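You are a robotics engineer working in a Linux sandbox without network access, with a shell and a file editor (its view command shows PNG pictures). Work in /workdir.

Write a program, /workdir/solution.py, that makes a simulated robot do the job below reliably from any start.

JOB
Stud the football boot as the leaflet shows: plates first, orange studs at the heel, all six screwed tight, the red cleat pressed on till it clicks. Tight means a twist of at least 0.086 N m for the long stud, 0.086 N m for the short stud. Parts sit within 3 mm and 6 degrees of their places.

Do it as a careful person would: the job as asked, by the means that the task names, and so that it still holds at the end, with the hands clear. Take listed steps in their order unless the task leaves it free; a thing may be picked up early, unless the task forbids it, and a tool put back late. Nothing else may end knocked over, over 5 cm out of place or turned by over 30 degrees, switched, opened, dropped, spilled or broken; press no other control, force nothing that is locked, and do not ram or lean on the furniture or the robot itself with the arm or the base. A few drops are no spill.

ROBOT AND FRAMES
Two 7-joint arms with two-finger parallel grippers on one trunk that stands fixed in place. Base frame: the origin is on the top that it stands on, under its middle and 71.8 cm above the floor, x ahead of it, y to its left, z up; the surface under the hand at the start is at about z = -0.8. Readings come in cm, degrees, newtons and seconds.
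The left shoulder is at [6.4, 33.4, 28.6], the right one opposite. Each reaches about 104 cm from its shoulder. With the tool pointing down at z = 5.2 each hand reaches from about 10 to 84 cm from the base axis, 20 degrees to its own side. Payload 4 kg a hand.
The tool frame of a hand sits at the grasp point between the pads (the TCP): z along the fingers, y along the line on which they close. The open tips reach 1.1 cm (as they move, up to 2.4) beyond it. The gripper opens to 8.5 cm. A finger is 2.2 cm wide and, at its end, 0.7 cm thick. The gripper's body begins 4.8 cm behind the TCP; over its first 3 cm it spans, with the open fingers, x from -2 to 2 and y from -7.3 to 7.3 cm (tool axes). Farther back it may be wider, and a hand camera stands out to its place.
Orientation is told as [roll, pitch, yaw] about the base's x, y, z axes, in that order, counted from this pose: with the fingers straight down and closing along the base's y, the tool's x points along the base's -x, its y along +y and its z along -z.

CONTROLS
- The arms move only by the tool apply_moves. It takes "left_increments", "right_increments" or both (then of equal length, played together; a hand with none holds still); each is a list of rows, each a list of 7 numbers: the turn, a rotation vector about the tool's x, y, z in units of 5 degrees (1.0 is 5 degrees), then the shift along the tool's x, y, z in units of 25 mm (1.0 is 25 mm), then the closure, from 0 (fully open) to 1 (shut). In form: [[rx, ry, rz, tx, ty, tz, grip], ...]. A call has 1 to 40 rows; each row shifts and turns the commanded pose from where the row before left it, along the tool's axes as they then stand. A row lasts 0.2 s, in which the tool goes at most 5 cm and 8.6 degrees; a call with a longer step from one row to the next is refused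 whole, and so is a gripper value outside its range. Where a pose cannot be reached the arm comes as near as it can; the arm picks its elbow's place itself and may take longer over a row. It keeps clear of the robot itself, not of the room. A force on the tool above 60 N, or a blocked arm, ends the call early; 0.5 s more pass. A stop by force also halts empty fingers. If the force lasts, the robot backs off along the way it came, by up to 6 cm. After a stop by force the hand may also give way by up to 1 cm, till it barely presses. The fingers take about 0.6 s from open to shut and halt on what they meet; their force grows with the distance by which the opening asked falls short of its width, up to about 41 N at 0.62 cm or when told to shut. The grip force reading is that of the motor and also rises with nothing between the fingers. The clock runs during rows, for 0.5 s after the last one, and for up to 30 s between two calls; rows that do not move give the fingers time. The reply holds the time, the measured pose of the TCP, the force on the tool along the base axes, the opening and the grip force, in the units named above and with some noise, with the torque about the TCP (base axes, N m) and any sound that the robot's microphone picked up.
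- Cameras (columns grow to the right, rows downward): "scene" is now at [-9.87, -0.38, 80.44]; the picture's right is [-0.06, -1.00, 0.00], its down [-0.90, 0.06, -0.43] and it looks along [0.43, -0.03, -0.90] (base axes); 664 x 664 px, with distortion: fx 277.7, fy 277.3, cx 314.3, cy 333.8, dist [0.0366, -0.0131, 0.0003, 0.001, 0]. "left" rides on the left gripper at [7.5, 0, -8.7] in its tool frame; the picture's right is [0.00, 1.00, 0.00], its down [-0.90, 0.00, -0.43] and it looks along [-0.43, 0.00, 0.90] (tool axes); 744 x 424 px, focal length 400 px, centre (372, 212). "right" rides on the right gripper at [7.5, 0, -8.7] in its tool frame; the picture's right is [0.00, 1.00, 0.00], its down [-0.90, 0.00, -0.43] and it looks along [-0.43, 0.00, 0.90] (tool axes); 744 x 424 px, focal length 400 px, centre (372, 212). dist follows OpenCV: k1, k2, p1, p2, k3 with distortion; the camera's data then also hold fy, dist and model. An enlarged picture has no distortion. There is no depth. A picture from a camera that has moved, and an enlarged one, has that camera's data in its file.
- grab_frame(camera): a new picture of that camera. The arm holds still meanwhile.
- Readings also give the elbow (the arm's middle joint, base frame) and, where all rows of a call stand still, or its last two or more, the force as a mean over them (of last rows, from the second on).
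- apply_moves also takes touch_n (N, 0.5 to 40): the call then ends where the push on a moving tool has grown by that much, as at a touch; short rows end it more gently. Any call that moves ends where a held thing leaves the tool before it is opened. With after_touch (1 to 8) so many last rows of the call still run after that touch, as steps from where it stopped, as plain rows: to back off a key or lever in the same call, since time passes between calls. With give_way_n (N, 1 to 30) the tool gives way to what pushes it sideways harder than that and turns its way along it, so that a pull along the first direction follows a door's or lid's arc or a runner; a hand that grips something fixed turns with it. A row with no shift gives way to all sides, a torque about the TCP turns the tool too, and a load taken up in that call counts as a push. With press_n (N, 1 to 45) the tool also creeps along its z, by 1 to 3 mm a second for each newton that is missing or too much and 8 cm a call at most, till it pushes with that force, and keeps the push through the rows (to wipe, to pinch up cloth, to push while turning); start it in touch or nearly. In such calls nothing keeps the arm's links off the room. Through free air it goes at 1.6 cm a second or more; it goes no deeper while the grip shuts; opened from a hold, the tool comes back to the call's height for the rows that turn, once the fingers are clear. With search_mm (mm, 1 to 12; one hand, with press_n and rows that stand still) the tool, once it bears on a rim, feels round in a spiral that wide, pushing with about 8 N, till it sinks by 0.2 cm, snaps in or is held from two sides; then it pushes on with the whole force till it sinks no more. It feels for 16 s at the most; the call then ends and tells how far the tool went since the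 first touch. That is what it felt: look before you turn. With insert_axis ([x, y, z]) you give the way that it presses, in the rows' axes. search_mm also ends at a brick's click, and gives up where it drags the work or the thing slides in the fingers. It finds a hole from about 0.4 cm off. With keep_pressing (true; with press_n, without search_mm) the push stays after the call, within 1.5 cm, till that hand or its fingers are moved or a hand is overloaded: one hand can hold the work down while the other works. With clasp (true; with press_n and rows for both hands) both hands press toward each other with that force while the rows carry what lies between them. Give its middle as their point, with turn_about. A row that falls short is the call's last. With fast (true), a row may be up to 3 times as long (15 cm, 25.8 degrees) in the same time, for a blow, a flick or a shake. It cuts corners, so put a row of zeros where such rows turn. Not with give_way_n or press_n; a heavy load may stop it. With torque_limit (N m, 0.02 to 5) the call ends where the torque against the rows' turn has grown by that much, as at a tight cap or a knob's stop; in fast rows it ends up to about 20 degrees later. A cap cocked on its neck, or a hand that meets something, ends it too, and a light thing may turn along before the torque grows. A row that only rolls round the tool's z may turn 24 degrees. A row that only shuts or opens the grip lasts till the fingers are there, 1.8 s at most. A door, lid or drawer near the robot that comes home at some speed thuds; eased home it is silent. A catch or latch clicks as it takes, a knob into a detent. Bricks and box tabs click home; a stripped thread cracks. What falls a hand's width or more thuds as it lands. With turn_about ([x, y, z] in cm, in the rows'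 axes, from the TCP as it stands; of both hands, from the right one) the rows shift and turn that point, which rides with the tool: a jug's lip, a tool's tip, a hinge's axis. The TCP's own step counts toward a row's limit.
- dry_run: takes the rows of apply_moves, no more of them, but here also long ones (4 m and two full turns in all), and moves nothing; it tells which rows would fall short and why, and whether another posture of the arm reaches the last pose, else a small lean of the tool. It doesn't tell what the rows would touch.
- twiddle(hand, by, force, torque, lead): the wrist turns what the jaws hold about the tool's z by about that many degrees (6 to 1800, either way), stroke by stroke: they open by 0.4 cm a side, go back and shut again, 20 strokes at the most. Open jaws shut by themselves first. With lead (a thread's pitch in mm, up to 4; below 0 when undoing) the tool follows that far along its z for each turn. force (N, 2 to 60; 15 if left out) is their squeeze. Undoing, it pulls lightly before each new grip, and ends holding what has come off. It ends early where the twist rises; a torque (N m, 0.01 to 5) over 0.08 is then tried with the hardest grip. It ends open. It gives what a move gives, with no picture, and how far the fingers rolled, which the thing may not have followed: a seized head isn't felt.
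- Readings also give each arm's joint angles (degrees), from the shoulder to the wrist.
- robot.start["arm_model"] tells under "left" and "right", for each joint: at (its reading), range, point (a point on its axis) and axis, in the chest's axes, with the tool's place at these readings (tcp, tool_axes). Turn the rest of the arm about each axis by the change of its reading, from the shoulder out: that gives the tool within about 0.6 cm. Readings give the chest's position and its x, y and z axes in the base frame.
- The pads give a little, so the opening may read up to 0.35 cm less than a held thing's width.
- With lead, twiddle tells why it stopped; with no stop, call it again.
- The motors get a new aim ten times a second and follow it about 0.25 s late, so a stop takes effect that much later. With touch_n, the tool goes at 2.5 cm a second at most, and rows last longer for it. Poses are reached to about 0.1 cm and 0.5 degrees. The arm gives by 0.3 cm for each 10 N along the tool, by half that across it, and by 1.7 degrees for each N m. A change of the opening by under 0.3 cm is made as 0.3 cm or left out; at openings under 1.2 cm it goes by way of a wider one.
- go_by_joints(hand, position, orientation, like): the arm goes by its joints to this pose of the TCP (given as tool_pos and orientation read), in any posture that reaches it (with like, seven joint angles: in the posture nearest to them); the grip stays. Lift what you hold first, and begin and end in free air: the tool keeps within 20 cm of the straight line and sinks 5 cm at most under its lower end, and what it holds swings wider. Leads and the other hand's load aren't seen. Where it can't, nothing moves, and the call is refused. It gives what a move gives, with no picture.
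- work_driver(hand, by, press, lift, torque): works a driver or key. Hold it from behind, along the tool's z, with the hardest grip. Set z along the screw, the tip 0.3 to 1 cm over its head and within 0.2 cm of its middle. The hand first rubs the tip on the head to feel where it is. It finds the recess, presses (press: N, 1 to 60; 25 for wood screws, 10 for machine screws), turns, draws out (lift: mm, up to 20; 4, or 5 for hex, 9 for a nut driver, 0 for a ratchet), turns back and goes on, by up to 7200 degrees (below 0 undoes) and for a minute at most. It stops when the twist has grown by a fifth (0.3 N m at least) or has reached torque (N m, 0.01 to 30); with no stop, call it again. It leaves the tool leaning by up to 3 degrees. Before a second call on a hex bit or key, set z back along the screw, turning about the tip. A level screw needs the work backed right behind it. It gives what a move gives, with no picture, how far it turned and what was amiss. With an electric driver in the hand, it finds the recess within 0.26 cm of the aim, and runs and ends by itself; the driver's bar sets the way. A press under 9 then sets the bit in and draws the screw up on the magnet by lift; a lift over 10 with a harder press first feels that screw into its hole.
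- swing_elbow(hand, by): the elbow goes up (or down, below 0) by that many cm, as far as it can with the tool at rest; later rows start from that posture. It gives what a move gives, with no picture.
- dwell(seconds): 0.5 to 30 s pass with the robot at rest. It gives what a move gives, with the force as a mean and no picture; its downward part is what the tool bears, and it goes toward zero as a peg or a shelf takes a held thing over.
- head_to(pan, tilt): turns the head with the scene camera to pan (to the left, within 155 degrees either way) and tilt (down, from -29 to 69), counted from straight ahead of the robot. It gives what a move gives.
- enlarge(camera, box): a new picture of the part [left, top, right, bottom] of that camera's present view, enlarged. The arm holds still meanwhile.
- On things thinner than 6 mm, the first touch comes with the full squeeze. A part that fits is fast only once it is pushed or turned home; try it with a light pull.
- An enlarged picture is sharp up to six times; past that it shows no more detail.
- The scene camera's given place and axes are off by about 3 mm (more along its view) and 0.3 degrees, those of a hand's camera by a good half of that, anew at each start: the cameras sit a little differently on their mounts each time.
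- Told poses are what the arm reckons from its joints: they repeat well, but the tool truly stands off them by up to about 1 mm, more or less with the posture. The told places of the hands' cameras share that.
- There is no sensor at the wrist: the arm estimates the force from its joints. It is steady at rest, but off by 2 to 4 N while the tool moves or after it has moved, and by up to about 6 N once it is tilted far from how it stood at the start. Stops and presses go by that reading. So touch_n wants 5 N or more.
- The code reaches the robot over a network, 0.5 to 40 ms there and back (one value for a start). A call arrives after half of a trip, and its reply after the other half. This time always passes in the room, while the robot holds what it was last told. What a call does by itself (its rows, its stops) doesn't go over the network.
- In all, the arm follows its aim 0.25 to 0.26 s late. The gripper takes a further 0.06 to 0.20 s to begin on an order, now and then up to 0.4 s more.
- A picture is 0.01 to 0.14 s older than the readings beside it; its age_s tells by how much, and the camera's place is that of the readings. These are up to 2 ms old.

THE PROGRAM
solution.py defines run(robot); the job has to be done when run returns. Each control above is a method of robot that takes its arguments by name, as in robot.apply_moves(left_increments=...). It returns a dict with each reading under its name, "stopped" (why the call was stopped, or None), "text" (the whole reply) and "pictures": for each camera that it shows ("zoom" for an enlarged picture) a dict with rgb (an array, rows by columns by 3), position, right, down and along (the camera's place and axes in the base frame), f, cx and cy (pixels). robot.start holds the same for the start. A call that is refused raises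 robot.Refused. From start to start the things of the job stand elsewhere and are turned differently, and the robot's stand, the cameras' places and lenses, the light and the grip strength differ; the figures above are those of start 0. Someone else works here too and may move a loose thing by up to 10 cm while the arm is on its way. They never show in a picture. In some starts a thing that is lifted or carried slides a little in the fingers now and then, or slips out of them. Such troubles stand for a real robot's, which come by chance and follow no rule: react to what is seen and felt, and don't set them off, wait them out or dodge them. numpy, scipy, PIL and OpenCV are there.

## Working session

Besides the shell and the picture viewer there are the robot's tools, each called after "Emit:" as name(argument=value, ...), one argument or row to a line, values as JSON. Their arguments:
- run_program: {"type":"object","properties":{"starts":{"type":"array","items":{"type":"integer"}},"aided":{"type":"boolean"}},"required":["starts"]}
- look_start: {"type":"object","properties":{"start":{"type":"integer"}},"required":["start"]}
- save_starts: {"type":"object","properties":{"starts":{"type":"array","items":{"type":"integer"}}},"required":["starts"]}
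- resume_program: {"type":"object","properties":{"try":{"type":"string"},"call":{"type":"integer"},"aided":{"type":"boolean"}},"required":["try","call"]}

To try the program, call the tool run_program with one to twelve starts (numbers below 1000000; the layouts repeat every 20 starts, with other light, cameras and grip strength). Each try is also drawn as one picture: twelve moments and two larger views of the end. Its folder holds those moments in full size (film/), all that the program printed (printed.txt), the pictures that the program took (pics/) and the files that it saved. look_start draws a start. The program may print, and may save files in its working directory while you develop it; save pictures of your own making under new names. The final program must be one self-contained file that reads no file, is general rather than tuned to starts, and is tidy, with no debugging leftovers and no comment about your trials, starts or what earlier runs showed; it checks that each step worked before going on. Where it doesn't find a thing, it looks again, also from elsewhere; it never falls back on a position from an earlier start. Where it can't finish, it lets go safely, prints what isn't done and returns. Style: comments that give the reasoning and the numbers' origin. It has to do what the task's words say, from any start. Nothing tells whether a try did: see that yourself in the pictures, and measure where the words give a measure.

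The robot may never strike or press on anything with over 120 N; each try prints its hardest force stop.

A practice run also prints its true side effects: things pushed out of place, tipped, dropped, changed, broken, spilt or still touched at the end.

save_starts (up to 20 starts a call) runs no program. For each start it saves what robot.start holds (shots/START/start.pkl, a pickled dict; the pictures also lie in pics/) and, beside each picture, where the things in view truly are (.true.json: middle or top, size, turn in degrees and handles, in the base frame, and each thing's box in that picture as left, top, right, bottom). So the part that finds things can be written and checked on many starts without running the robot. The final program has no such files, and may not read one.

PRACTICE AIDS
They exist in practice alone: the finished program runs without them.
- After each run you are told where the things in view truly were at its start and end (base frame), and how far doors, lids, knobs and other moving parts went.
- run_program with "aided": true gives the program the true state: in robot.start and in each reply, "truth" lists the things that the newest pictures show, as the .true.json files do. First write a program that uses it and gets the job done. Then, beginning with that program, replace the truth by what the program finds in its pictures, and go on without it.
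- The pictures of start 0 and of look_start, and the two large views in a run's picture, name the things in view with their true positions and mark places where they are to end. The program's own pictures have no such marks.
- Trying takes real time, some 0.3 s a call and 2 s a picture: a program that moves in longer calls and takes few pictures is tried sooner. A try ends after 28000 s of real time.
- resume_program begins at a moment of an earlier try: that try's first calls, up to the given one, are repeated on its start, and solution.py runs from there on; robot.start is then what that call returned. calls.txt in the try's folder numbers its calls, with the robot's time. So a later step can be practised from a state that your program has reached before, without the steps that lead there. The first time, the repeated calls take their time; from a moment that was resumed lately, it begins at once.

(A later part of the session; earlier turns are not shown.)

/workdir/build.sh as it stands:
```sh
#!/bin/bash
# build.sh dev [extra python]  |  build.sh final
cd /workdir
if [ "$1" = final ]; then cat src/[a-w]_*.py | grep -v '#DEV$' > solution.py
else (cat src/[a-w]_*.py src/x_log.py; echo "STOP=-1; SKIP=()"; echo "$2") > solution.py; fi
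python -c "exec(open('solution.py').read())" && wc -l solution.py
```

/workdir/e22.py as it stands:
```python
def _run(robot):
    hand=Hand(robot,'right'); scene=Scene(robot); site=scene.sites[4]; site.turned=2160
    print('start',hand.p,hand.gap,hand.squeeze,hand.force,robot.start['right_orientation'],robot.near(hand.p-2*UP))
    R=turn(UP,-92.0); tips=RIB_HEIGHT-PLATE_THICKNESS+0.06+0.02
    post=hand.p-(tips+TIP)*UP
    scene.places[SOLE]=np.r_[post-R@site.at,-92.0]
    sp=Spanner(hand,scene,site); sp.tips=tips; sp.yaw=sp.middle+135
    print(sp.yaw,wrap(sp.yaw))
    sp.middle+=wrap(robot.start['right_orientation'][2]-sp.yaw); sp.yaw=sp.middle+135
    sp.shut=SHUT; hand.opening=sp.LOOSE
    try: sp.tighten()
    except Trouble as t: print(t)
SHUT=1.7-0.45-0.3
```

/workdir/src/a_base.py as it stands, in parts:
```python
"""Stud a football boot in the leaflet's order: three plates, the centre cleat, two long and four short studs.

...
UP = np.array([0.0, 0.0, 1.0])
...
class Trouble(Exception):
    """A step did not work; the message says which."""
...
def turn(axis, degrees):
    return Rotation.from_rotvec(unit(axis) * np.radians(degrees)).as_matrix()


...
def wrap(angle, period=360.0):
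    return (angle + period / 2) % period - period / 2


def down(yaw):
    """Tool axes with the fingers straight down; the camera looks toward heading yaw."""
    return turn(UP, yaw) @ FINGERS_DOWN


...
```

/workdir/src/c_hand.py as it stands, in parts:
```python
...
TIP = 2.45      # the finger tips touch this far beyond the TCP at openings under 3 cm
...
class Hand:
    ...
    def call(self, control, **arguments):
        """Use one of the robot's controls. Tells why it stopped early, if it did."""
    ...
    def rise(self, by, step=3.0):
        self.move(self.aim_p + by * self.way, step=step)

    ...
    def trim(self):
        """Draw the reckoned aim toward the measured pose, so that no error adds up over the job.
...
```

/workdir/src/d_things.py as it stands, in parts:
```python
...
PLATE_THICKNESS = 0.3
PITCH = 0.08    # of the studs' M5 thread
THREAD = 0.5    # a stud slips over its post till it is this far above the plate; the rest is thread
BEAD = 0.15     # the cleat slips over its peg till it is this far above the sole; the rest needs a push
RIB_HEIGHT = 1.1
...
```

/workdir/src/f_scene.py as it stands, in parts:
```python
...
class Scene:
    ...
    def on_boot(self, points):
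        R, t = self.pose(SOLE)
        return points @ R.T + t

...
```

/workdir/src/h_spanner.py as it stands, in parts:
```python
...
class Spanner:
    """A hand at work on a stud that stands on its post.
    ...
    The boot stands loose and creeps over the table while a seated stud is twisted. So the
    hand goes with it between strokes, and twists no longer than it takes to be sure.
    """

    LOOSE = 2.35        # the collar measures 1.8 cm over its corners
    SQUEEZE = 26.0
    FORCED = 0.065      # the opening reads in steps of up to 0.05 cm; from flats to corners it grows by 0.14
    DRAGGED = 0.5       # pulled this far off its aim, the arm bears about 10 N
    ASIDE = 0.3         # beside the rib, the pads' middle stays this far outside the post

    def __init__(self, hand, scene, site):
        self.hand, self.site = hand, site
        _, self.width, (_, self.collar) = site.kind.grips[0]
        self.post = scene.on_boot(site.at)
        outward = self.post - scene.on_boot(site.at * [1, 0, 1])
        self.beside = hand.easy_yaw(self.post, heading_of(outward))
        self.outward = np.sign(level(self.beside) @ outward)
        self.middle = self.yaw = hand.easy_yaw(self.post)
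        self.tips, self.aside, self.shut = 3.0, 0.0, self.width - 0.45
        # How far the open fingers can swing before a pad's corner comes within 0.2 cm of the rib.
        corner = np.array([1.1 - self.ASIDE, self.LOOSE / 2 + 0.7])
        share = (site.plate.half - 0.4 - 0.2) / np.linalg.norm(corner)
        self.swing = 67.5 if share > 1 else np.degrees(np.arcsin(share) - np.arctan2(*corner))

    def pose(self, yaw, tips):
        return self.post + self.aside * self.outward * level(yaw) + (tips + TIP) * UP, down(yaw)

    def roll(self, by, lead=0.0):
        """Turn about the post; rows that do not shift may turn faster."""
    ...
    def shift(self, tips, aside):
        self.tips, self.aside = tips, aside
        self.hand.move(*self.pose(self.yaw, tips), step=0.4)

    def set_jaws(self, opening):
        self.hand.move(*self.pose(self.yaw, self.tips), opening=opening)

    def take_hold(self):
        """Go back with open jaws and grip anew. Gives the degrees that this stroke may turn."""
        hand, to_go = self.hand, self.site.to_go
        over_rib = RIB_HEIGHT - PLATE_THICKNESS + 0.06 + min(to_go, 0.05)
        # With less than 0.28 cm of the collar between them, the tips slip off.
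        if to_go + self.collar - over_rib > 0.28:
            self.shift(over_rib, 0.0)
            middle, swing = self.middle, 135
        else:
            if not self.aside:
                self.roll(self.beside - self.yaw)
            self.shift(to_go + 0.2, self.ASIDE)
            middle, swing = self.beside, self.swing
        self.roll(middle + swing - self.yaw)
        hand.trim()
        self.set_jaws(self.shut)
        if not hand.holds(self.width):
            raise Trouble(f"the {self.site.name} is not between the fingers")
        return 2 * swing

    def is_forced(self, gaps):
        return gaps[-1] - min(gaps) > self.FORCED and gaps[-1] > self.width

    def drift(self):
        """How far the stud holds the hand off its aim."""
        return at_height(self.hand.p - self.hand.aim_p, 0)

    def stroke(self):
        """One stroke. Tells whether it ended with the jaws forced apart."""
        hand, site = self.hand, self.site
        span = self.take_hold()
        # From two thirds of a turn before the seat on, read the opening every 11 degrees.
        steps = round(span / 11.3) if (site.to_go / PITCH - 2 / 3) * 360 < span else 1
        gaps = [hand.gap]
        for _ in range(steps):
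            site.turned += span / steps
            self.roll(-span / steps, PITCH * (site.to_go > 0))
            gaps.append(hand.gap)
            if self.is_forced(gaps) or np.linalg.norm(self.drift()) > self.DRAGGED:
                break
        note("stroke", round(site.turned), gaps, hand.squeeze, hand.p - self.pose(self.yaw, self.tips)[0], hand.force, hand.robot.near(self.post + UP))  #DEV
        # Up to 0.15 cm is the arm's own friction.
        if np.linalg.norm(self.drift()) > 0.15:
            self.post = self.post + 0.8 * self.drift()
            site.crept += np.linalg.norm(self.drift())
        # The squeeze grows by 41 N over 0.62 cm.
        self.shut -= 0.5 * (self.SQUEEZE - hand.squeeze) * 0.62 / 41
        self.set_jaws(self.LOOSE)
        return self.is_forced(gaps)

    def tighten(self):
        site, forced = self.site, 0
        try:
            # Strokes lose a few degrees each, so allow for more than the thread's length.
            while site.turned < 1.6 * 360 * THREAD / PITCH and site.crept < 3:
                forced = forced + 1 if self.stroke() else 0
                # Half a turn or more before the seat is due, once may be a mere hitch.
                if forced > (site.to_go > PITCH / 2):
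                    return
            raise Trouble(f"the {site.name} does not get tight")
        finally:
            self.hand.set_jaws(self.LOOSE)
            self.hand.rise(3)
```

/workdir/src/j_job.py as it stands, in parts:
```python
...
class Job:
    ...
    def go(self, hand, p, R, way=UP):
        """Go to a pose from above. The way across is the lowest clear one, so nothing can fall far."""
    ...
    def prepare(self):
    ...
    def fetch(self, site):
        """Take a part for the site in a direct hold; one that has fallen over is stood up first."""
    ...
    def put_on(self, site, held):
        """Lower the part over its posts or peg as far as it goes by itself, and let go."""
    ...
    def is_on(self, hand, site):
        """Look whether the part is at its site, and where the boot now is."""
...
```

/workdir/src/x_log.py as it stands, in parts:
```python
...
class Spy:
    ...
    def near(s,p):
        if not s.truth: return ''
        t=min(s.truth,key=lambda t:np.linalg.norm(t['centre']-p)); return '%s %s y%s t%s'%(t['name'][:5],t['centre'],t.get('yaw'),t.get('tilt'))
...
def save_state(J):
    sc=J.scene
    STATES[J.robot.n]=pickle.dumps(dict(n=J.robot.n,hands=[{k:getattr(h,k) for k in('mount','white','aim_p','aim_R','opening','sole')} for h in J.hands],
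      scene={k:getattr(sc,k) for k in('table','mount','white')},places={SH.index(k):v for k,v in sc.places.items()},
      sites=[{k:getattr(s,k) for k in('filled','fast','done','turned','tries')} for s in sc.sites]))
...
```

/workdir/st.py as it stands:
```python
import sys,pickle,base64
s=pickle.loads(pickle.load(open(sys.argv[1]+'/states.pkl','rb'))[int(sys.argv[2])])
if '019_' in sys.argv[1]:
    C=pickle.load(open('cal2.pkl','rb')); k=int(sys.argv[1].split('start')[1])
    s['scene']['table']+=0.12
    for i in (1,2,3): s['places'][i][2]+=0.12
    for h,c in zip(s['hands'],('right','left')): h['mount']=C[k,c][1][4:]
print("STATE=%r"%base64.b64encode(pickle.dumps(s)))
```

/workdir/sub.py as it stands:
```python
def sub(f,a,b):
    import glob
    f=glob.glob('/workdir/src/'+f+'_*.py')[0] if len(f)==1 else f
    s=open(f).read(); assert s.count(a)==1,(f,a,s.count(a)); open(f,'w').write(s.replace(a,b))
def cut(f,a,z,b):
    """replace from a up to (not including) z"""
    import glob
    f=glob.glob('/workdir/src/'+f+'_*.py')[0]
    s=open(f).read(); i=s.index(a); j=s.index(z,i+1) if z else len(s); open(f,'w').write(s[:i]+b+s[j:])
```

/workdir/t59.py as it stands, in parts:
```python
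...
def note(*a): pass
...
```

```bash
cd /workdir && for r in runs/03[5-9]_* runs/04[0-4]_*; do echo "== $r"; cut -c1-420 $r/printed.txt | head -24; done
```

```text
== runs/035_start301
before ([23.4, 1.1], -88.0) [-121.0, -58.0, 114.0, 20.0]
[-5.   4.  21.6] [25.12  9.7  19.59]
26 [1.8, 1.8, 1.8] True 0.1 [-1.5 -1.1  0.4] [-5.   4.  21.6]  ([23.5, 0.7], -88.0) [-120.0, -57.0, 116.0, -1.0]
26 [1.67, 1.67, 1.64] True 0.1 [-1.1  0.1  0.1] [-5.   4.  21.6]  ([23.6, 0.6], -88.0) [-120.0, -56.0, 116.0, -21.0]
26 [1.8, 1.8, 1.8, 1.8] True 0.1 [-1.  -1.4  0.8] [-5.   4.  21.6]  ([23.6, 0.4], -88.0) [-120.0, -56.0, 117.0, -57.0]
41 [1.8, 1.76, 1.76] True 0.0 [-0.8 -0.8  0.8] [-5.   4.  21.6]  ([23.7, 0.1], -88.0) [-120.0, -56.0, 117.0, -80.0]
41 [1.67, 1.67, 1.67] True 0.0 [-0.3 -0.5  0.6] [-5.   4.  21.6]  ([23.8, -0.1], -88.0) [-119.0, -56.0, 117.0, -109.0]
41 [1.8, 1.8, 1.8] True 0.0 [-1.5  0.   0.7] [-5.   4.  21.6]  ([23.9, -0.3], -88.0) [-119.0, -56.0, 117.0, -134.0]
26 [1.44, 1.37, 1.37, 1.37, 1.37] False 0.3 [-1.   1.1  4. ] [-5.   4.  21.6]  ([23.9, -0.3], -88.0) [-119.0, -55.0, 133.0, -133.0]
y", line 2228, in run
    Job(robot).run()
  File "solution.py", line 2311, in exp
    g,w=S.stroke(1 if i else 0.065); print(sq,g,w,r.squeeze,r.force,l.force,end=' '); tr('')
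  File "solution.py", line 1695, in stroke
    span = self.take_hold()
  File "solution.py", line 1679, in take_hold
    raise Trouble(f"the {self.site.name} is not between the fingers")
<run_path>.Trouble: the first short stud on the green plate is not between the fingers

clock 2585.4 real 251 cpu 3
== runs/036_start301
site 9 ([23.4,1.1],-88.0) -86.0 [25.8,-7.6,16.0] 20.0
[1.8, 1.8, 1.76, 1.67, 1.76] 0.2 [-0.02 -0.48] ([23.5,0.6],-88.0) -87.0 [26.0,-8.1,16.0] 14.0
[1.76, 1.8, 1.76, 1.67, 1.67] 0.0 [ 0.05 -0.81] ([23.3,0.5],-90.0) -88.0 [25.5,-8.3,16.0] 3.0
[1.64, 1.73] 0.0 [ 0.11 -0.61] ([23.3,0.3],-91.0) -89.0 [25.3,-8.5,16.0] 2.0
e "solution.py", line 2228, in run
    Job(robot).run()
  File "solution.py", line 2308, in exp
    g,w=S.stroke(0.065); print(g,r.squeeze,(r.p-r.aim_p)[:2],tr(site))
  File "solution.py", line 1701, in stroke
    self.roll(-span / steps, PITCH * (site.to_go > 0))
  File "solution.py", line 1653, in roll
    raise Trouble(f"turning the {self.site.name} was stopped")
<run_path>.Trouble: turning the second short stud on the green plate was stopped

clock 2528.6 real 109 cpu 1
== runs/037_start301
[-6.   1.7 29.4] [25.07  9.7  19.54]
site 9 ([23.4,1.1],-88.0) -86.0 [25.8,-7.6,16.0] 20.0
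  [1.8, 1.8, 1.8, 1.8, 1.8] 19.8 [ 0.12 -0.42] [ 2.2 -9.4  1.6] [0.14 0.12 0.14 0.05] ([23.6,0.6],-88.0) -88.0 [26.0,-8.1,16.0] -26.0
  [1.76, 1.76, 1.76, 1.76, 1.67] 16.6 [-0.   -0.39] [ 0.2 -7.6  3.1] [0.01 0.08 0.01 0.06] ([23.7,0.3],-88.0) -88.0 [26.1,-8.4,16.0] -89.0
left up
site 9 ([23.7,0.3],-88.0) -88.0 [26.1,-8.4,16.0] -88.0
  [1.67, 1.73, 1.76] 19.5 [-0.02 -0.14] [ 1.3 -3.9  0.6] [0.05 0.06] ([23.7,0.2],-88.0) -88.0 [26.1,-8.6,16.0] -98.0
  [1.76, 1.64, 1.76] 20.3 [-0.02 -0.2 ] [ 1.8 -5.3  0. ] [-0.15  0.05] ([23.8,0.0],-88.0) -89.0 [26.1,-8.8,16.0] -99.0
  [1.76, 1.67, 1.76] 19.7 [ 0.02 -0.33] [ 1.8 -6.2  1.6] [0.07 0.14] ([23.8,-0.3],-89.0) -89.0 [26.1,-9.0,16.0] -99.0
site 8 ([23.8,-0.3],-89.0) -89.0 [21.9,-9.1,16.0] 116.0
  [1.8, 1.76, 1.67, 1.76] 22.6 [-0.07 -0.29] [-0.2 -9.1  2.4] [-0.05 -0.04  0.07] ([23.6,-0.6],-89.0) -90.0 [21.6,-9.4,16.0] 113.0
  [1.8, 1.76, 1.67, 1.73, 1.73] 22.2 [-0.2  -0.41] [-5.7 -9.2  1.8] [-0.23 -0.23 -0.03  0.08] ([23.4,-0.8],-90.0) -91.0 [21.3,-9.6,16.0] 95.0
undo
site 8 ([23.4,-0.9],-90.0) -90.0 [21.4,-9.7,16.0] 96.0
  [1.73, 1.73, 1.8] 21.9 [ 0.01 -0.08] [-2.  -2.8  0.5] [-0.12 -0.11] ([23.4,-1.0],-90.0) -90.0 [21.3,-9.8,16.0] 96.0
  [1.73, 1.73, 1.8] 20.8 [-0.01 -0.2 ] [-2.3 -5.9  0. ] [-0.19 -0.12] ([23.4,-1.1],-90.0) -90.0 [21.3,-10.0,16.0] 99.0
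  [1.73, 1.67, 1.76] 20.5 [-0.13 -0.23] [-2.  -3.2  0.4] [-0.1  -0.08] ([23.3,-1.3],-90.0) -90.0 [21.3,-10.2,16.0] 100.0
redo
site 8 ([23.3,-1.3],-90.0) -90.0 [21.3,-10.2,16.0] 100.0
  [1.73, 1.76, 1.8] 22.1 [ 0.04 -0.19] [ 1.1 -4.4  0.8] [0.17 0.1 ] ([23.2,-1.6],-90.0) -90.0 [21.1,-10.4,16.0] 97.0
  [1.67, 1.76] 19.5 [ 0.11 -0.13] [-0.2 -4.9  0.2] [0.15] ([23.1,-1.8],-90.0) -90.0 [21.1,-10.6,16.0] 95.0
  [1.67, 1.76] 20.6 [ 0.11 -0.18] [-0.6 -8.1 -0.1] [0.15] ([23.1,-1.9],-89.0) -90.0 [20.5,-5.2,16.0] -121.0
  [1.67, 1.73, 1.8] 20.6 [ 0.01 -0.39] [ -1.4 -10.4  -0.1] [0.03 0.17] ([22.9,-2.3],-90.0) -89.0 [22.9,-5.5,15.4] -90.0
  [1.67, 1.64, 1.67, 1.67, 1.67] 17.9 [-0.1  -0.58] [ -5.7 -15.    2.2] [-0.08  0.03 -0.05  0.04] ([23.0,-2.5],-89.0) -91.0 [20.3,-5.7,16.0] -120.0
== runs/038_start301
([23.4,1.1],-88.0) -88.0 [25.0,10.0,16.2] -30.0
  2246 19.9 [-0.03  0.36] [-0.1  9.1  0.2] [0.26 0.3  0.17] ([23.5,1.5],-87.0) -88.0 [25.0,10.4,16.2] -45.0
press [-4.7 -2.8 32.7] [25.89 -7.36 19.15]
  stopped = self.call(self.robot.apply_moves, **{self.name + "_increments": rows}, **options)
  File "solution.py", line 500, in call
    reply = control(**arguments)
  File "solution.py", line 2245, in g
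    try: r=f(**kw)
Refused: row 1 steps farther than a row can; nothing moved

clock 2533.9 real 69 cpu 1
== runs/039_start301
([23.4,1.1],-88.0) -88.0 [25.0,10.0,16.2] -30.0
  2225 19.5 [-0.04  0.31] [ 0.3  5.  -0.2] [0.2  0.19 0.24] ([23.5,1.5],-87.0) -87.0 [25.0,10.3,16.2] -48.0
press [-6.  -4.9 48.2] [25.93 -7.35 19.11]
  455522122112 18.7 [0.02 0.52] [ 1.8 11.8  0.8] [ 0.21  0.04  0.05 -0.1   0.01  0.08  0.09 -0.12  0.1  -0.13 -0.02] ([23.7,2.5],-86.0) -86.0 [25.1,11.4,16.2] -177.0
  66525 19.7 [0.04 0.27] [ 0.9  6.5 -0.7] [0.02 0.07 0.17 0.12] ([23.8,2.8],-86.0) -86.0 [25.2,11.7,16.2] -180.0
  566446 20.4 [0.13 0.37] [1.1 8.4 2.1] [0.21 0.28 0.09 0.33 0.1 ] ([23.9,3.2],-87.0) -87.0 [25.3,12.1,16.2] 175.0
up
  65225 19.8 [0.08 0.26] [-0.1  5.4  1. ] [-0.09  0.15  0.11  0.08] ([24.0,3.4],-86.0) -86.0 [25.4,12.3,16.2] 164.0
clock 2595.6 real 221 cpu 1
== runs/040_start301
site 9 ([23.4,1.1],-88.0) -86.0 [25.8,-7.6,16.0] 20.0
  [1.8, 1.73, 1.67, 1.76] 20.9 [-0.07 -0.27] [-1.  -4.5  0. ] [-0.02 -0.27 -0.16] ([23.5,0.8],-88.0) -86.0 [25.9,-7.9,16.0] 27.0
site 8 ([23.5,0.8],-88.0) -86.0 [21.7,-8.0,16.0] 114.0
  [1.8, 1.76, 1.67, 1.76] 20.3 [-0.11 -0.24] [-2.4 -5.9  0.1] [-0.03 -0.12 -0.11] ([23.4,0.5],-88.0) -86.0 [21.7,-8.4,16.0] 116.0
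site 7 ([23.4,0.5],-88.0) -88.0 [26.2,-2.6,16.0] -58.0
  [1.76, 1.8, 1.73, 1.67, 1.76] 21.0 [ 0.08 -0.04] [ 0.2 -3.2  1.6] [ 0.08  0.1  -0.06  0.  ] ([23.5,0.4],-87.0) -87.0 [26.4,-2.7,16.0] -54.0
site 6 ([23.5,0.4],-87.0) -87.0 [21.0,-2.9,16.0] -121.0
  [1.76, 1.67, 1.76] 21.4 [-0.03 -0.01] [-0.9 -0.6 -0.1] [-0.01 -0.15] ([23.5,0.4],-87.0) -87.0 [20.9,-3.0,16.0] -120.0
site 5 ([23.5,0.4],-87.0) -87.0 [25.0,9.2,16.2] -29.0
  [1.67, 1.67, 1.67, 1.67, 1.67] 19.8 [0.   0.12] [0.  2.5 2.7] [-0.04  0.07  0.06  0.07] ([23.5,0.5],-87.0) -87.0 [25.1,9.4,16.3] 21.0
site 4 ([23.5,0.5],-87.0) -87.0 [21.2,9.2,16.2] -122.0
  [1.73, 1.76, 1.76, 1.76, 1.76] 21.2 [-0.06  0.16] [-3.   4.6 -0.2] [-0.12 -0.06  0.05  0.  ] ([23.5,0.6],-87.0) -87.0 [21.1,9.3,16.3] -79.0
clock 2606.9 real 182 cpu 3
== runs/041_start301
site 5 ([23.4,1.1],-88.0) -88.0 [25.0,10.0,16.2] -30.0
  556666542 21 [ 5  7  7 10 13  8  6  9] [4, 7, 12, 13, 14, 15, 15, 14]
  224455665 21 [-11   0   2   0  -5   3   6   0] [15, 19, 24, 26, 28, 28, 28, 28]
.py", line 2335, in exp
    series(J,5,[19,19,26,26,26,33,41,41,-26,-41],-90)
  File "solution.py", line 2329, in series
    S.roll(-6*sign); g.append(h.gap); t.append(J.robot.last['right_wrist_torque'][2]); a.append(int(wrap(y0-rel(J,site)))); qs.append(h.squeeze)
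  File "solution.py", line 1653, in roll
    raise Trouble(f"turning the {self.site.name} was stopped")
<run_path>.Trouble: turning the second long stud on the black plate was stopped

clock 2527.4 real 96 cpu 1
== runs/042_start301
  free 0 [-16  -8   5  -3  -7 -12] [0, 0, 0, 0, 0, 0] [26.3 -2.  16. ]
  free 0 [-12 -20 -12   0  -8  -8] [0, 0, 0, 0, 0, 0] [26.3 -2.  16. ]
  6642456 19 [-9 -9 -7  2 -8 -8] [1, 1, 4, 12, 16, 21] [26.6 -2.3 16. ]
hold [-2.4  0.3  1.4] [25.51 10.69 19.59]
  2466425 20 [ -6  -3  -4 -10   3   6] [0, 3, 4, 5, 5, 8] [27.  -2.5 16. ]
  5242222 19 [-10   6 -10  -4  -4  -4] [0, 6, 21, 33, 45, 56] [27.2 -2.7 16. ]
  6652222 20 [ -9 -13 -14  -2  -3  -7] [7, 12, 14, 25, 34, 45] [27.5 -2.8 16. ]
was [-2.6, -0.4, 0.1]
hold [-5.1  7.8 28.6] [26.31 10.09 19.5 ]
  6522222 20 [ -8  -7   3  -8 -20  -9] [6, 4, 13, 24, 35, 46] [27.7 -3.  16. ]
  6522222 20 [ -4 -13   1 -14 -12  -3] [0, 0, 9, 22, 33, 44] [28.1 -3.2 16. ]
  6522456 20 [ -5  -4   5 -11  -5  -3] [1, 1, 10, 18, 26, 26] [28.3 -3.4 16. ]
was [-1.9, 0.2, 1.1]
hold [-2.8  8.9 26.5] [27.19  9.54 19.49]
  2565256 21 [ 9  2  0 -9  0 -9] [0, 0, 0, 0, 0, 0] [28.9 -4.1 16. ]
  2565256 21 [ -1 -12  -4 -19  -2  -4] [1, 2, 2, 1, 1, 1] [29.5 -4.6 15.7]
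  2565256 19 [15  3 -2 -8  5 11] [1, 1, 1, 1, 1, 1] [29.5 -4.7 15.6]
was [-3.3, 5.8, 15.3]
  2565256 20 [ 12  -1 -15  -7   7   1] [1, 1, 1, 0, 1, 1] [29.7 -4.8 16. ]
clock 2731.1 real 549 cpu 2
== runs/043_start301

site 6 [20.8, -2.2, 16.0] 21N:7 21N:16 18N:22 19N:35 21N:41 22N:55 17N:65 20N:65 20N:67 [19.2, -3.2, 16.0] [15.2, 16.7]
site 7 [24.6, -3.2, 16.0] 34N:11 34N:22 34N:30 34N:39 34N:43 34N:79 34N:128 34N:144 34N:144 [25.7, -4.3, 16.0] [15.2, 16.7]
site 4 [21.4, 7.8, 16.2] 17N:25 20N:36 21N:48 19N:56 20N:58 17N:66 17N:67 17N:68 20N:78 [20.8, 9.7, 16.2] [15.2, 17.2]
site 5 [24.7, 9.6, 16.2] 22N:18 22N:30 24N:41 28N:51 26N:60 22N:66 21N:68 22N:76 27N:84 [26.0, 11.4, 16.2] [15.2, 17.2]
site 8 [20.9, -5.9, 16.0] 20N:5 20N:27 19N:68 19N:79 20N:82 20N:83 20N:84 21N:85 20N:85 [20.6, -7.0, 16.0] [15.2, 16.7]clock 2912.7 real 701 cpu 4
== runs/044_start301
site 4 [21.1, 9.8, 16.2]
{'by': -120, 'force': 30, 'lead': -0.8} 251 17 [20.9 10.2 16.3] [15.3, 17.3] ['stops so far: 1, the hardest at 60 N', 'fingers rolled: -120.0', 'strokes: 3']
{'by': 360, 'lead': 0.8, 'torque': 0.1} 97 15 [20.9 10.4 16.2] [15.2, 17.2] ['stops so far: 1, the hardest at 60 N', 'fingers rolled: 100.0', 'strokes: 3', 'stopped: the twist at the wrist rose to the torque asked for']
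{'by': 360, 'lead': 0.8, 'torque': 0.15} 13 13 [20.8 10.7 16.2] [15.2, 17.2] ['stops so far: 1, the hardest at 60 N', 'fingers rolled: 23.0', 'strokes: 2', 'stopped: the twist at the wrist rose to the torque asked for']
{'by': 360, 'lead': 0.8, 'torque': 0.25} 24 15 [20.6 11.4 16.2] [15.2, 17.2] ['stops so far: 1, the hardest at 60 N', 'fingers rolled: 56.0', 'strokes: 2', 'stopped: the twist at the wrist rose to the torque asked for']
{'by': 360, 'lead': 0.8, 'torque': 0.4} 119 34 [20.5 12.4 16.2] [15.2, 17.2] ['stops so far: 1, the hardest at 60 N', 'fingers rolled: 298.0', 'strokes: 3', 'stopped: the grip shut on nothing']
{'by': 360, 'lead': 0.8, 'torque': 0.8} 48 23 [20.4 13.5 16.2] [15.2, 17.2] ['stops so far: 1, the hardest at 60 N', 'fingers rolled: 360.0', 'strokes: 3']
clock 2655.3 real 301 cpu 1
```

```bash
cd /workdir && grep STATE runs/047_start7003/notes.txt | head -2; C=$(grep STATE runs/047_start7003/notes.txt | head -1 | cut -d' ' -f1); cat > e23.py <<'E'
def stud(J): return min(J.robot.truth,key=lambda t:np.linalg.norm(t['centre']-J.at))
def rel(J):
    b=[t for t in J.robot.truth if t['name']=='football boot']
    return stud(J)['yaw']-b[0]['yaw']
def exp(J):
    J.prepare(); sc=J.scene; site=sc.sites[4]
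    held=J.fetch(site); h=J.grasp.hand; J.put_on(site,held); J.is_on(h,site)
    J.at=sc.on_boot(site.at)+UP; off=J.at[:2]-stud(J)['centre'][:2]; y00=rel(J); print('on',stud(J)['centre'],y00)
    h.set_jaws(Spanner.LOOSE); S=Spanner(h,sc,site); J.go(h,S.post+(TIP+3)*UP,down(S.yaw))
    global RIB_HEIGHT; RIB_HEIGHT=0.8
    for _ in range(7): S.stroke()
    tot=1890+wrap(y00-rel(J)-1890); print('tot',tot,stud(J)['centre'])
    save_state(J); note('STATE','mid')
    for t in (0.05,0.086,0.12,0.17,0.25,0.4):
        S.post[:2]=np.array(stud(J)['centre'][:2])+off; S.yaw=S.middle
        h.rise(3); h.set_jaws(S.LOOSE); J.go(h,S.post+(TIP+3)*UP,down(S.yaw)); S.shift(0.2,0)
        y0=rel(J)
        h.call(J.robot.twiddle,hand='right',by=340,lead=0.8,torque=t); h.aim_p,h.aim_R,h.opening=h.p,h.R,2.5
        J.at=np.array(stud(J)['centre']); tot+=(y0-rel(J)+5)%360-5
        print(t,tot,J.at,[l[:60] for l in J.robot.last['text'].split('\n') if not l.startswith(('left_','right_','chest','head ','clock'))])
    h.rise(3)
Job.run=exp
E
./build.sh dev "$(python st.py runs/047_start7003 $C)
$(cat e23.py)"; echo $C
```

```text
56 133s STATE fit
92 204s STATE is_on
2333 solution.py
56
```

Emit:
resume_program(
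  try="047_start7003",
  call=56,
  aided=true,
)

```text
start 7003: the program ran to its end; ended at 456 s after 123 calls; force stops 0; side effects: none; picture: runs/052_start7003/film.png
truly, at the start (base frame, cm): football boot middle [20.4, 4.6, 7.7], turned -92.0 degrees; black stud plate middle [23.4, 22.9, 2.2], turned -88.0 degrees; blue stud plate middle [28.2, 31.0, 2.2], turned -88.0 degrees; green stud plate middle [18.2, 30.7, 2.2], turned -88.0 degrees; long stud middle [21.6, -30.5, 1.4], turned 52.0 degrees; long stud middle [30.6, -14.9, 1.4], turned -88.0 degrees; short stud middle [23.2, -25.3, 1.2], turned 136.0 degrees; short stud middle [30.3, -30.2, 1.2], turned -159.0 degrees; short stud middle [21.5, -14.7, 1.2], turned -14.0 degrees; short stud middle [26.1, -20.2, 1.2], turned -146.0 degrees; centre cleat middle [33.8, -20.5, 1.2], turned -77.0 degrees; football boot leaflet middle [47.4, -18.1, 12.9], turned -90.0 degrees; sticker middle [31.6, 6.6, -0.3], turned -79.0 degrees; boot stud board middle [24.8, -21.1, 0.0], turned -88.0 degrees
truly, at the end (base frame, cm): football boot middle [20.4, 4.6, 7.7], turned -92.0 degrees; black stud plate middle [23.4, 22.9, 2.2], turned -88.0 degrees; blue stud plate middle [28.2, 31.0, 2.2], turned -88.0 degrees; green stud plate middle [18.2, 30.7, 2.2], turned -88.0 degrees; long stud middle [21.6, -30.5, 1.4], turned 52.0 degrees; long stud middle [18.8, 13.5, 16.0], turned -121.0 degrees; short stud middle [23.2, -25.3, 1.2], turned 136.0 degrees; short stud middle [30.3, -30.2, 1.2], turned -159.0 degrees; short stud middle [21.5, -14.7, 1.2], turned -14.0 degrees; short stud middle [26.1, -20.2, 1.2], turned -146.0 degrees; centre cleat middle [33.8, -20.5, 1.2], turned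 -77.0 degrees; stud plate board middle [23.3, 26.9, 0.6], turned -88.0 degrees; sticker middle [31.6, 6.6, -0.3], turned -79.0 degrees; lamp head middle [62.0, 47.0, 34.0], turned to 0.1 degrees (shut 0.0, open 30.0); lamp switch middle [67.0, 49.3, 41.3], turned to 60.0 degrees (shut 0.0, open 60.0); yellow toothbrush middle [47.5, 28.4, 0.4], turned -16.0 degrees
truly, parts that move: lamp head turns from 0 (shut) to 30 (open) degrees: 0.1 at the start, 0.1 to 0.1 on the way, 0.1 at the end; lamp switch turns from 0 (shut) to 60 (open) degrees: 60 at the start, 60 to 60 on the way, 60 at the end; left desk drawer slides from 0 (shut) to 260 (open) mm: 0 at the start, 0 to 0 on the way, 0 at the end; right desk drawer slides from 0 (shut) to 260 (open) mm: 0 at the start, 0 to 0 on the way, 0 at the end
on [18.8, 13.5, 16.5] -26.0
tot 1900.0 [18.8, 13.5, 16.1]
0.05 2147.0 [18.8 13.5 16. ] ['fingers rolled: 227.0', 'strokes: 4', 'stopped: the twist at the wrist rose to the torque asked for']
0.086 2157.0 [18.8 13.5 16. ] ['fingers rolled: 2.0', 'strokes: 2', 'stopped: the twist at the wrist rose to the torque asked for']
0.12 2161.0 [18.8 13.5 16. ] ['fingers rolled: 2.0', 'strokes: 2', 'stopped: the twist at the wrist rose to the torque asked for']
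0.17 2161.0 [18.8 13.5 16. ] ['fingers rolled: 2.0', 'strokes: 2', 'stopped: the twist at the wrist rose to the torque asked for']
0.25 2160.0 [18.8 13.5 16. ] ['fingers rolled: 2.0', 'strokes: 2', 'stopped: the twist at the wrist rose to the torque asked for']
0.4 2163.0 [18.8 13.5 16. ] ['fingers rolled: 195.0', 'strokes: 4', 'stopped: the twist at the wrist rose to the torque asked for']
clock 456.4 real 422 cpu 6
```

```bash
cd /workdir && cat > t67.py <<'E'
import re,glob,sys,numpy as np,collections
X=collections.defaultdict(list)
for r in sorted(sum((glob.glob('runs/%s_*'%a) for a in sys.argv[1:]),[])):
    T={int(l.split()[0]):l for l in open(r+'/trace.txt')}
    rows=[]; res=[]; y0=None; name=''; ex=None
    for a in list(open(r+'/notes.txt'))+['0 SITE ']:
        if ' SITE ' in a:
            if rows:
                tot=0; 
                for p,q in zip([(0,y0)]+rows,rows):
                    cmd=q[0]-p[0]; d=(p[1]-q[1]-cmd+180)%360-180+cmd; tot+=d
                z=float(re.search(r'\[(.*?)\]',T[rows[-1][3]])[1].split(',')[2])
                res.append('%d'%tot+(' cover %.2f off %.2f sq %d ex %s'%(rows[-1][4]+0.2-(z-2.45),rows[-1][5],rows[-1][6],ex) if 'long' in name else ''))
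            rows=[]; name=a; continue
        if ' is on ' in a and not rows: y0=float(re.search(r' y(\S+)',a)[1])
        if ' height ' in a: ex=float(a.split()[-1]); X[re.sub('first |second ','',name.split('SITE')[1].strip())].append(ex)
        m=re.search(r'stroke (\d+) \[(.*?)\] (\S+) \[(.*?)\].* \[(.*?)\] y(\S+)',a)
        if m: rows.append((int(m[1]),float(m[6]),eval('['+m[2]+']'),int(a.split()[0]),float(m[5].split(',')[2]),float(m[4].split()[2]),float(m[3])))
    print(r[5:],' | '.join(res))
for k,v in X.items(): print(k,np.round([np.mean(v),np.std(v),min(v),max(v)],2))
E
python t67.py 045 047 034
```

```text
034_start301 2172 cover 0.34 off 0.03 sq 22 ex 0.06 | 2172 cover 0.33 off 0.04 sq 27 ex 0.06 | 2172 | 2176 | 2206 | 2209
034_start303 2183 cover 0.38 off 0.02 sq 29 ex 0.06 | 2178 cover 0.39 off 0.00 sq 27 ex 0.05 | 2184 | 2172 | 2193 | 2195
034_start307 2177 cover 0.50 off 0.00 sq 23 ex 0.02 | 2175 cover 0.52 off -0.02 sq 30 ex 0.01 | 2174 | 2175 | 2190 | 2184
034_start309 2171 cover 0.50 off -0.00 sq 24 ex 0.05 | 2170 cover 0.52 off -0.02 sq 23 ex 0.06 | 2165 | 2296 | 2189 | 2195
034_start310 2171 cover 0.33 off 0.06 sq 23 ex 0.02 | 2166 cover 0.39 off 0.02 sq 23 ex 0.01 | 2176 | 2191 | 2177 | 2192
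034_start313 2173 cover 0.44 off 0.00 sq 30 ex 0.01 | 2179 cover 0.45 off -0.01 sq 29 ex -0.02 | 2172 | 2169 | 2195 | 2191
034_start314 2192 cover 0.45 off -0.02 sq 26 ex -0.07 | 2177 cover 0.39 off 0.03 sq 26 ex -0.08 | 2174 | 2167 | 2196 | 2186
034_start315 2172 cover 0.32 off -0.02 sq 26 ex -0.08 | 2173 cover 0.27 off 0.03 sq 26 ex -0.08 | 2185 | 2191 | 2185 | 2208
034_start316 2178 cover 0.32 off -0.03 sq 19 ex -0.1 | 2184 cover 0.31 off -0.02 sq 20 ex -0.11 | 2180 | 2172 | 2195 | 2203
034_start317 2175 cover 0.32 off 0.02 sq 26 ex 0.03 | 2174 cover 0.36 off -0.02 sq 26 ex 0.02 | 2166 | 2175 | 2192 | 2193
034_start318 2184 cover 0.29 off 0.07 sq 28 ex -0.01 | 2175 cover 0.39 off -0.03 sq 29 ex -0.01 | 2177 | 2177 | 2198 | 2186
034_start319 2206 cover 0.46 off -0.01 sq 26 ex 0.03 | 2168 cover 0.45 off 0.00 sq 20 ex 0.02 | 2175 | 2191 | 2183 | 2196
045_start400 2215 cover 0.45 off -0.02 sq 29 ex 0.03 | 2178 cover 0.45 off -0.02 sq 29 ex 0.05 | 2170 | 2170 | 2185 | 2175
045_start401 2174 cover 0.36 off 0.02 sq 31 ex 0.02 | 2176 cover 0.37 off 0.01 sq 25 ex 0.05 | 2175 | 2181 | 2185 | 2202
045_start402 2166 cover 0.49 off -0.03 sq 25 ex 0.04 | 2168 cover 0.49 off -0.03 sq 24 ex 0.07 | 2186 | 2173 | 2193 | 2193
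045_start403 2167 cover 0.43 off 0.00 sq 24 ex 0.01 | 2169 cover 0.45 off -0.02 sq 23 ex 0.03 | 2230 | 2177 | 2184 | 2190
045_start404 2170 cover 0.36 off 0.03 sq 23 ex 0.06 | 2167 cover 0.34 off 0.03 sq 23 ex 0.08 | 2180 | 2179 | 2200 | 2201
045_start405 2174 cover 0.42 off -0.01 sq 25 ex 0.04 | 2169 cover 0.45 off -0.02 sq 24 ex 0.03 | 2191 | 2174 | 2196 | 2221
045_start406 2177 cover 0.46 off -0.01 sq 28 ex 0.03 | 2171 cover 0.47 off -0.02 sq 22 ex 0.04 | 2162 | 2175 | 2195 | 2196
045_start407 2170 cover 0.40 off 0.02 sq 25 ex -0.0 | 2177 cover 0.44 off -0.02 sq 26 ex -0.01 | 2171 | 2178 | 2191 | 2195
045_start408 2179 cover 0.41 off -0.01 sq 27 ex 0.02 | 2175 cover 0.39 off 0.01 sq 26 ex 0.01 | 2171 | 2176 | 2191 | 2192
045_start410 2183 cover 0.44 off -0.02 sq 27 ex 0.02 | 2174 cover 0.37 off 0.05 sq 22 ex 0.01 | 2166 | 2170 | 2179 | 2184
045_start411 2175 cover 0.43 off -0.03 sq 26 ex -0.02 | 2176 cover 0.43 off -0.02 sq 26 ex -0.0 | 2177 | 2172 | 2200 | 2174
045_start412 2164 cover 0.37 off 0.01 sq 21 ex 0.01 | 2174 cover 0.39 off -0.01 sq 27 ex 0.02 | 2171 | 2174 | 2188 | 2193
047_start7003 2168 cover 0.28 off 0.07 sq 23 ex 0.03
green plate [-0.15  0.06 -0.26  0.05]
blue plate [-0.11  0.04 -0.24 -0.04]
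black plate [-0.11  0.04 -0.18 -0.03]
red cleat [-0.07  0.04 -0.19 -0.02]
long stud on the black plate [ 0.01  0.04 -0.11  0.08]
short stud on the blue plate [ 0.02  0.04 -0.09  0.08]
short stud on the green plate [ 0.02  0.04 -0.13  0.08]
```

```bash
cd /workdir && python - <<'E'
from sub import *
sub('d','''THREAD = 0.5    # a stud slips over its post till it is this far above the plate; the rest is thread''','''THREAD = 0.48   # a stud slips over its post till it is this far above the plate; the rest is six turns of thread''')
sub('h','''    ASIDE = 0.3         # beside the rib, the pads' middle stays this far outside the post
''','''    ASIDE = 0.3         # beside the rib, the pads' middle stays this far outside the post
    NEAR = PITCH / 4    # this near its seat, by the count of the strokes, a stud may get tight at any time
''')
sub('h','''        self.tips, self.aside, self.shut = 3.0, 0.0, self.width - 0.45
''','''        self.tips, self.aside, self.shut, self.slides = 3.0, 0.0, self.width - 0.45, 0
''')
cut('h','''    def take_hold(self):''','''    def is_forced(self, gaps):''','''    def take_hold(self):
        """Go back with open jaws and grip anew. Gives the degrees that this stroke may turn."""
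        to_go = self.site.to_go
        over_rib = RIB_HEIGHT - PLATE_THICKNESS + 0.06 + min(to_go, 0.05)
        # With less than 0.28 cm of the collar between them, the tips slip off.
        if to_go + self.collar - over_rib > 0.28:
            self.shift(over_rib, 0.0)
            # The first stroke is a half one, so that the seat comes in mid-stroke and not at a new grip.
            start, end = self.middle + 135 * (self.site.turned > 0), self.middle - 135
        else:
            if not self.aside:
                self.roll(self.beside - self.yaw)
            self.shift(to_go + 0.2, self.ASIDE)
            start, end = self.beside + self.swing, self.beside - self.swing
        self.roll(start - self.yaw)
        self.hand.trim()
        self.set_jaws(self.shut)
        return start - end

    def is_on_collar(self):
        """On the collar the opening reads 1.63 to 1.82 cm, on the cone above it under 1.5."""
        return -0.13 < self.hand.gap - self.width < 0.3

''')
cut('h','''    def stroke(self):''','''        finally:''','''    def stroke(self):
        """One stroke. Tells whether it ended with the jaws forced apart."""
        hand, site = self.hand, self.site
        span = self.take_hold()
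        # A stroke that comes near the seat reads the opening every 11 degrees.
        steps = round(span / 11.3) if site.to_go - span * PITCH / 360 < self.NEAR else 1
        gaps = [hand.gap]
        for _ in range(steps):
            if self.is_forced(gaps) or not self.is_on_collar() or np.linalg.norm(self.drift()) > self.DRAGGED:
                break
            site.turned += span / steps
            self.roll(-span / steps, PITCH * (site.to_go > 0))
            gaps.append(hand.gap)
        note("stroke", round(site.turned), gaps, hand.squeeze, hand.p - self.pose(self.yaw, self.tips)[0], hand.force, hand.robot.near(self.post + UP))  #DEV
        # Up to 0.15 cm is the arm's own friction.
        if np.linalg.norm(self.drift()) > 0.15:
            self.post = self.post + 0.8 * self.drift()
            site.crept += np.linalg.norm(self.drift())
        if self.is_on_collar():
            # The squeeze grows by 41 N over 0.62 cm.
            self.shut -= 0.5 * (self.SQUEEZE - hand.squeeze) * 0.62 / 41
        else:
            # Tips that slide up the cone had too little of the collar: they are a millimetre higher than reckoned.
            self.post, self.slides = self.post - 0.08 * UP, self.slides + 1
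        self.set_jaws(self.LOOSE)
        return self.is_forced(gaps)

    def tighten(self):
        site, forced = self.site, 0
        try:
            # Strokes lose a few degrees each, so allow for more than the thread's length.
            while site.turned < 1.6 * 360 * THREAD / PITCH and site.crept < 3 and self.slides < 3:
                forced = forced + 1 if self.stroke() else 0
                # Before the seat is due, once may be a mere hitch.
                if forced > (site.to_go > self.NEAR):
                    return
            raise Trouble(f"the {site.name} was not felt to get tight")
''')
E
cat sub.py; sed -n '55,135p' src/h_spanner.py; sed -i 's/0.06+0.02/0.06/' e22.py; ./build.sh dev "$(cat e22.py)"
```

```text
def sub(f,a,b):
    import glob
    f=glob.glob('/workdir/src/'+f+'_*.py')[0] if len(f)==1 else f
    s=open(f).read(); assert s.count(a)==1,(f,a,s.count(a)); open(f,'w').write(s.replace(a,b))
def cut(f,a,z,b):
    """replace from a up to (not including) z"""
    import glob
    f=glob.glob('/workdir/src/'+f+'_*.py')[0]
    s=open(f).read(); i=s.index(a); j=s.index(z,i+1) if z else len(s); open(f,'w').write(s[:i]+b+s[j:])
    def set_jaws(self, opening):
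        self.hand.move(*self.pose(self.yaw, self.tips), opening=opening)

    def take_hold(self):
        """Go back with open jaws and grip anew. Gives the degrees that this stroke may turn."""
        to_go = self.site.to_go
        over_rib = RIB_HEIGHT - PLATE_THICKNESS + 0.06 + min(to_go, 0.05)
        # With less than 0.28 cm of the collar between them, the tips slip off.
        if to_go + self.collar - over_rib > 0.28:
            self.shift(over_rib, 0.0)
            # The first stroke is a half one, so that the seat comes in mid-stroke and not at a new grip.
            start, end = self.middle + 135 * (self.site.turned > 0), self.middle - 135
        else:
            if not self.aside:
                self.roll(self.beside - self.yaw)
            self.shift(to_go + 0.2, self.ASIDE)
            start, end = self.beside + self.swing, self.beside - self.swing
        self.roll(start - self.yaw)
        self.hand.trim()
        self.set_jaws(self.shut)
        return start - end

    def is_on_collar(self):
        """On the collar the opening reads 1.63 to 1.82 cm, on the cone above it under 1.5."""
        return -0.13 < self.hand.gap - self.width < 0.3

    def is_forced(self, gaps):
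        return gaps[-1] - min(gaps) > self.FORCED and gaps[-1] > self.width

    def drift(self):
        """How far the stud holds the hand off its aim."""
        return at_height(self.hand.p - self.hand.aim_p, 0)

    def stroke(self):
        """One stroke. Tells whether it ended with the jaws forced apart."""
        hand, site = self.hand, self.site
        span = self.take_hold()
        # A stroke that comes near the seat reads the opening every 11 degrees.
        steps = round(span / 11.3) if site.to_go - span * PITCH / 360 < self.NEAR else 1
        gaps = [hand.gap]
        for _ in range(steps):
            if self.is_forced(gaps) or not self.is_on_collar() or np.linalg.norm(self.drift()) > self.DRAGGED:
                break
            site.turned += span / steps
            self.roll(-span / steps, PITCH * (site.to_go > 0))
            gaps.append(hand.gap)
        note("stroke", round(site.turned), gaps, hand.squeeze, hand.p - self.pose(self.yaw, self.tips)[0], hand.force, hand.robot.near(self.post + UP))  #DEV
        # Up to 0.15 cm is the arm's own friction.
        if np.linalg.norm(self.drift()) > 0.15:
            self.post = self.post + 0.8 * self.drift()
            site.crept += np.linalg.norm(self.drift())
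        if self.is_on_collar():
            # The squeeze grows by 41 N over 0.62 cm.
            self.shut -= 0.5 * (self.SQUEEZE - hand.squeeze) * 0.62 / 41
        else:
            # Tips that slide up the cone had too little of the collar: they are a millimetre higher than reckoned.
            self.post, self.slides = self.post - 0.08 * UP, self.slides + 1
        self.set_jaws(self.LOOSE)
        return self.is_forced(gaps)

    def tighten(self):
        site, forced = self.site, 0
        try:
            # Strokes lose a few degrees each, so allow for more than the thread's length.
            while site.turned < 1.6 * 360 * THREAD / PITCH and site.crept < 3 and self.slides < 3:
                forced = forced + 1 if self.stroke() else 0
                # Before the seat is due, once may be a mere hitch.
                if forced > (site.to_go > self.NEAR):
                    return
            raise Trouble(f"the {site.name} was not felt to get tight")
        finally:
            self.hand.set_jaws(self.LOOSE)
            self.hand.rise(3)
2331 solution.py
```

Emit:
resume_program(
  try="046_start7003",
  call=366,
  aided=true,
)

```text
start 7003: the program ran to its end; ended at 721 s after 11 calls; force stops 0; side effects: none; picture: runs/053_start7003/film.png
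truly, at the start (base frame, cm): football boot middle [20.4, 4.6, 7.7], turned -92.0 degrees; black stud plate middle [23.4, 22.9, 2.2], turned -88.0 degrees; blue stud plate middle [28.2, 31.0, 2.2], turned -88.0 degrees; green stud plate middle [18.2, 30.7, 2.2], turned -88.0 degrees; long stud middle [21.6, -30.5, 1.4], turned 52.0 degrees; long stud middle [30.6, -14.9, 1.4], turned -88.0 degrees; short stud middle [23.2, -25.3, 1.2], turned 136.0 degrees; short stud middle [30.3, -30.2, 1.2], turned -159.0 degrees; short stud middle [21.5, -14.7, 1.2], turned -14.0 degrees; short stud middle [26.1, -20.2, 1.2], turned -146.0 degrees; centre cleat middle [33.8, -20.5, 1.2], turned -77.0 degrees; football boot leaflet middle [47.4, -18.1, 12.9], turned -90.0 degrees; sticker middle [31.6, 6.6, -0.3], turned -79.0 degrees; boot stud board middle [24.8, -21.1, 0.0], turned -88.0 degrees
truly, at the end (base frame, cm): football boot middle [20.3, 4.7, 7.7], turned -92.0 degrees; black stud plate middle [20.6, 13.4, 15.2], turned -92.0 degrees; blue stud plate middle [20.1, 1.5, 15.2], turned -92.0 degrees; green stud plate middle [20.0, -4.0, 15.2], turned -92.0 degrees; long stud middle [21.6, -30.5, 1.4], turned 52.0 degrees; long stud middle [18.7, 13.6, 16.0], turned -131.0 degrees; short stud middle [23.2, -25.3, 1.2], turned 136.0 degrees; short stud middle [30.3, -30.2, 1.2], turned -159.0 degrees; short stud middle [21.5, -14.7, 1.2], turned -14.0 degrees; short stud middle [26.1, -20.2, 1.2], turned -146.0 degrees; centre cleat middle [20.4, 5.9, 15.5], turned -171.0 degrees; stud plate board middle [23.3, 26.9, 0.6], turned -88.0 degrees; sticker middle [31.6, 6.6, -0.3], turned -79.0 degrees; lamp head middle [62.0, 47.0, 34.0], turned to 0.1 degrees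 (shut 0.0, open 30.0); lamp switch middle [67.0, 49.3, 41.3], turned to 60.0 degrees (shut 0.0, open 60.0); black tin lid middle [16.6, 45.9, 1.3], turned -90.0 degrees
truly, parts that move: lamp head turns from 0 (shut) to 30 (open) degrees: 0.1 at the start, 0.1 to 0.1 on the way, 0.1 at the end; lamp switch turns from 0 (shut) to 60 (open) degrees: 60 at the start, 60 to 60 on the way, 60 at the end
start [18.9  13.41 18.45] 2.31 0.0 [0.  0.  0.7] [0.0, 0.0, 29.6] long  [18.8, 13.5, 16.0] y-125.0 t0
389.46952322993315 29.469523229933202
clock 720.5 real 19 cpu 1
```

```bash
cd /workdir && grep " stroke " runs/053_start7003/notes.txt | cut -c1-330; cat runs/053_start7003/trace.txt | sed 's/ q \[[^]]*\]//; s/apply r//' | cut -c1-200; python - <<'E'
import re,glob,numpy as np
# sideways offset right after the jaws close, and the lead of the true angle over the counted one
m1=[];lead=[]
for r in glob.glob('runs/045_*'):
    y0=None;rows=[]
    for a in open(r+'/notes.txt'):
        if ' SITE ' in a: rows=[];tot=0
        if ' is on ' in a and not rows: prev=(0,float(re.search(r' y(\S+)',a)[1]))
        m=re.search(r'stroke (\d+) \[(.*?)\] (\S+) \[(.*?)\].* \[(.*?)\] y(\S+)',a)
        if m:
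            q=(int(m[1]),float(m[6])); cmd=q[0]-prev[0]; tot+=(prev[1]-q[1]-cmd+180)%360-180+cmd; prev=q
            if not rows: m1.append(np.linalg.norm(np.array(m[4].split(),float)[:2]))
            rows.append(q); lead.append(tot-q[0])
print(np.percentile(m1,[50,90,100]),np.percentile(lead,[0,50,90,100]))
E
```

```text
3 713s stroke 2160 [1.43] 16.0 [-0.07 0.14 0.25] [-0.9 1.9 8.5] long [18.8, 13.5, 16.0] y-125.0 t0
8 717s stroke 2171 [1.67, 1.76] 21.2 [-0.07 0.07 0.02] [-0.1 1.5 0. ] long [18.7, 13.6, 16.0] y-131.0 t0
1 709.9  2  [18.89,13.41,18.48] [0.0,-0.1,29.5] F [-0.1,0.0,0.7] T -0.05 g 2.31 0.1 long  [18.8,13.5,16.0] y-125.0 t0 
2 710.8  2  [18.89,13.41,18.47] [0.0,-0.1,29.5] F [0.0,0.1,0.7] T -0.05 g 2.31 0.1 long  [18.8,13.5,16.0] y-125.0 t0 
3 712.6  2  [18.83,13.55,18.7] [0.0,-0.1,29.4] F [-0.9,1.9,8.5] T -0.12 g 1.43 16.0 long  [18.8,13.5,16.0] y-125.0 t0 
4 713.6  2  [18.81,13.55,18.36] [0.0,0.0,29.4] F [-1.2,-0.3,2.2] T 0.08 g 2.35 0.1 long  [18.7,13.6,16.0] y-124.0 t0 
5 714.5  2  [18.82,13.55,18.39] [0.0,-0.1,29.4] F [-1.2,-0.3,2.3] T 0.08 g 2.35 0.2 long  [18.7,13.6,16.0] y-124.0 t0 
6 715.5  2  [18.82,13.55,18.39] [0.0,-0.1,29.4] F [-1.2,-0.3,2.2] T 0.08 g 2.35 0.0 long  [18.7,13.6,16.0] y-124.0 t0 
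7 716.4  2  [18.81,13.57,18.39] [0.0,-0.1,29.5] F [-1.1,0.5,2.1] T 0.11 g 1.67 20.3 long  [18.7,13.6,16.0] y-125.0 t0 
8 717.3  2  [18.78,13.59,18.39] [0.0,0.0,18.5] F [-0.1,1.5,0.0] T 0.11 g 1.76 21.2 long  [18.7,13.6,16.0] y-131.0 t0 
9 718.5  2  [18.81,13.57,18.38] [0.0,0.0,18.5] F [0.1,0.5,0.1] T -0.01 g 2.31 0.0 long  [18.7,13.6,16.0] y-131.0 t0 
10 719.4  2  [18.81,13.57,18.38] [0.0,0.0,18.5] F [0.0,0.5,0.1] T -0.01 g 2.31 0.2 long  [18.7,13.6,16.0] y-131.0 t0 
11 720.5  3  [18.8,13.57,21.38] [0.1,0.0,18.5] F [0.0,-0.1,-1.0] T -0.05 g 2.35 0.1 long  [18.7,13.6,16.0] y-131.0 t0 
[0.05656854 0.11401754 0.17464249] [-142.  -11.    3.   17.]
```

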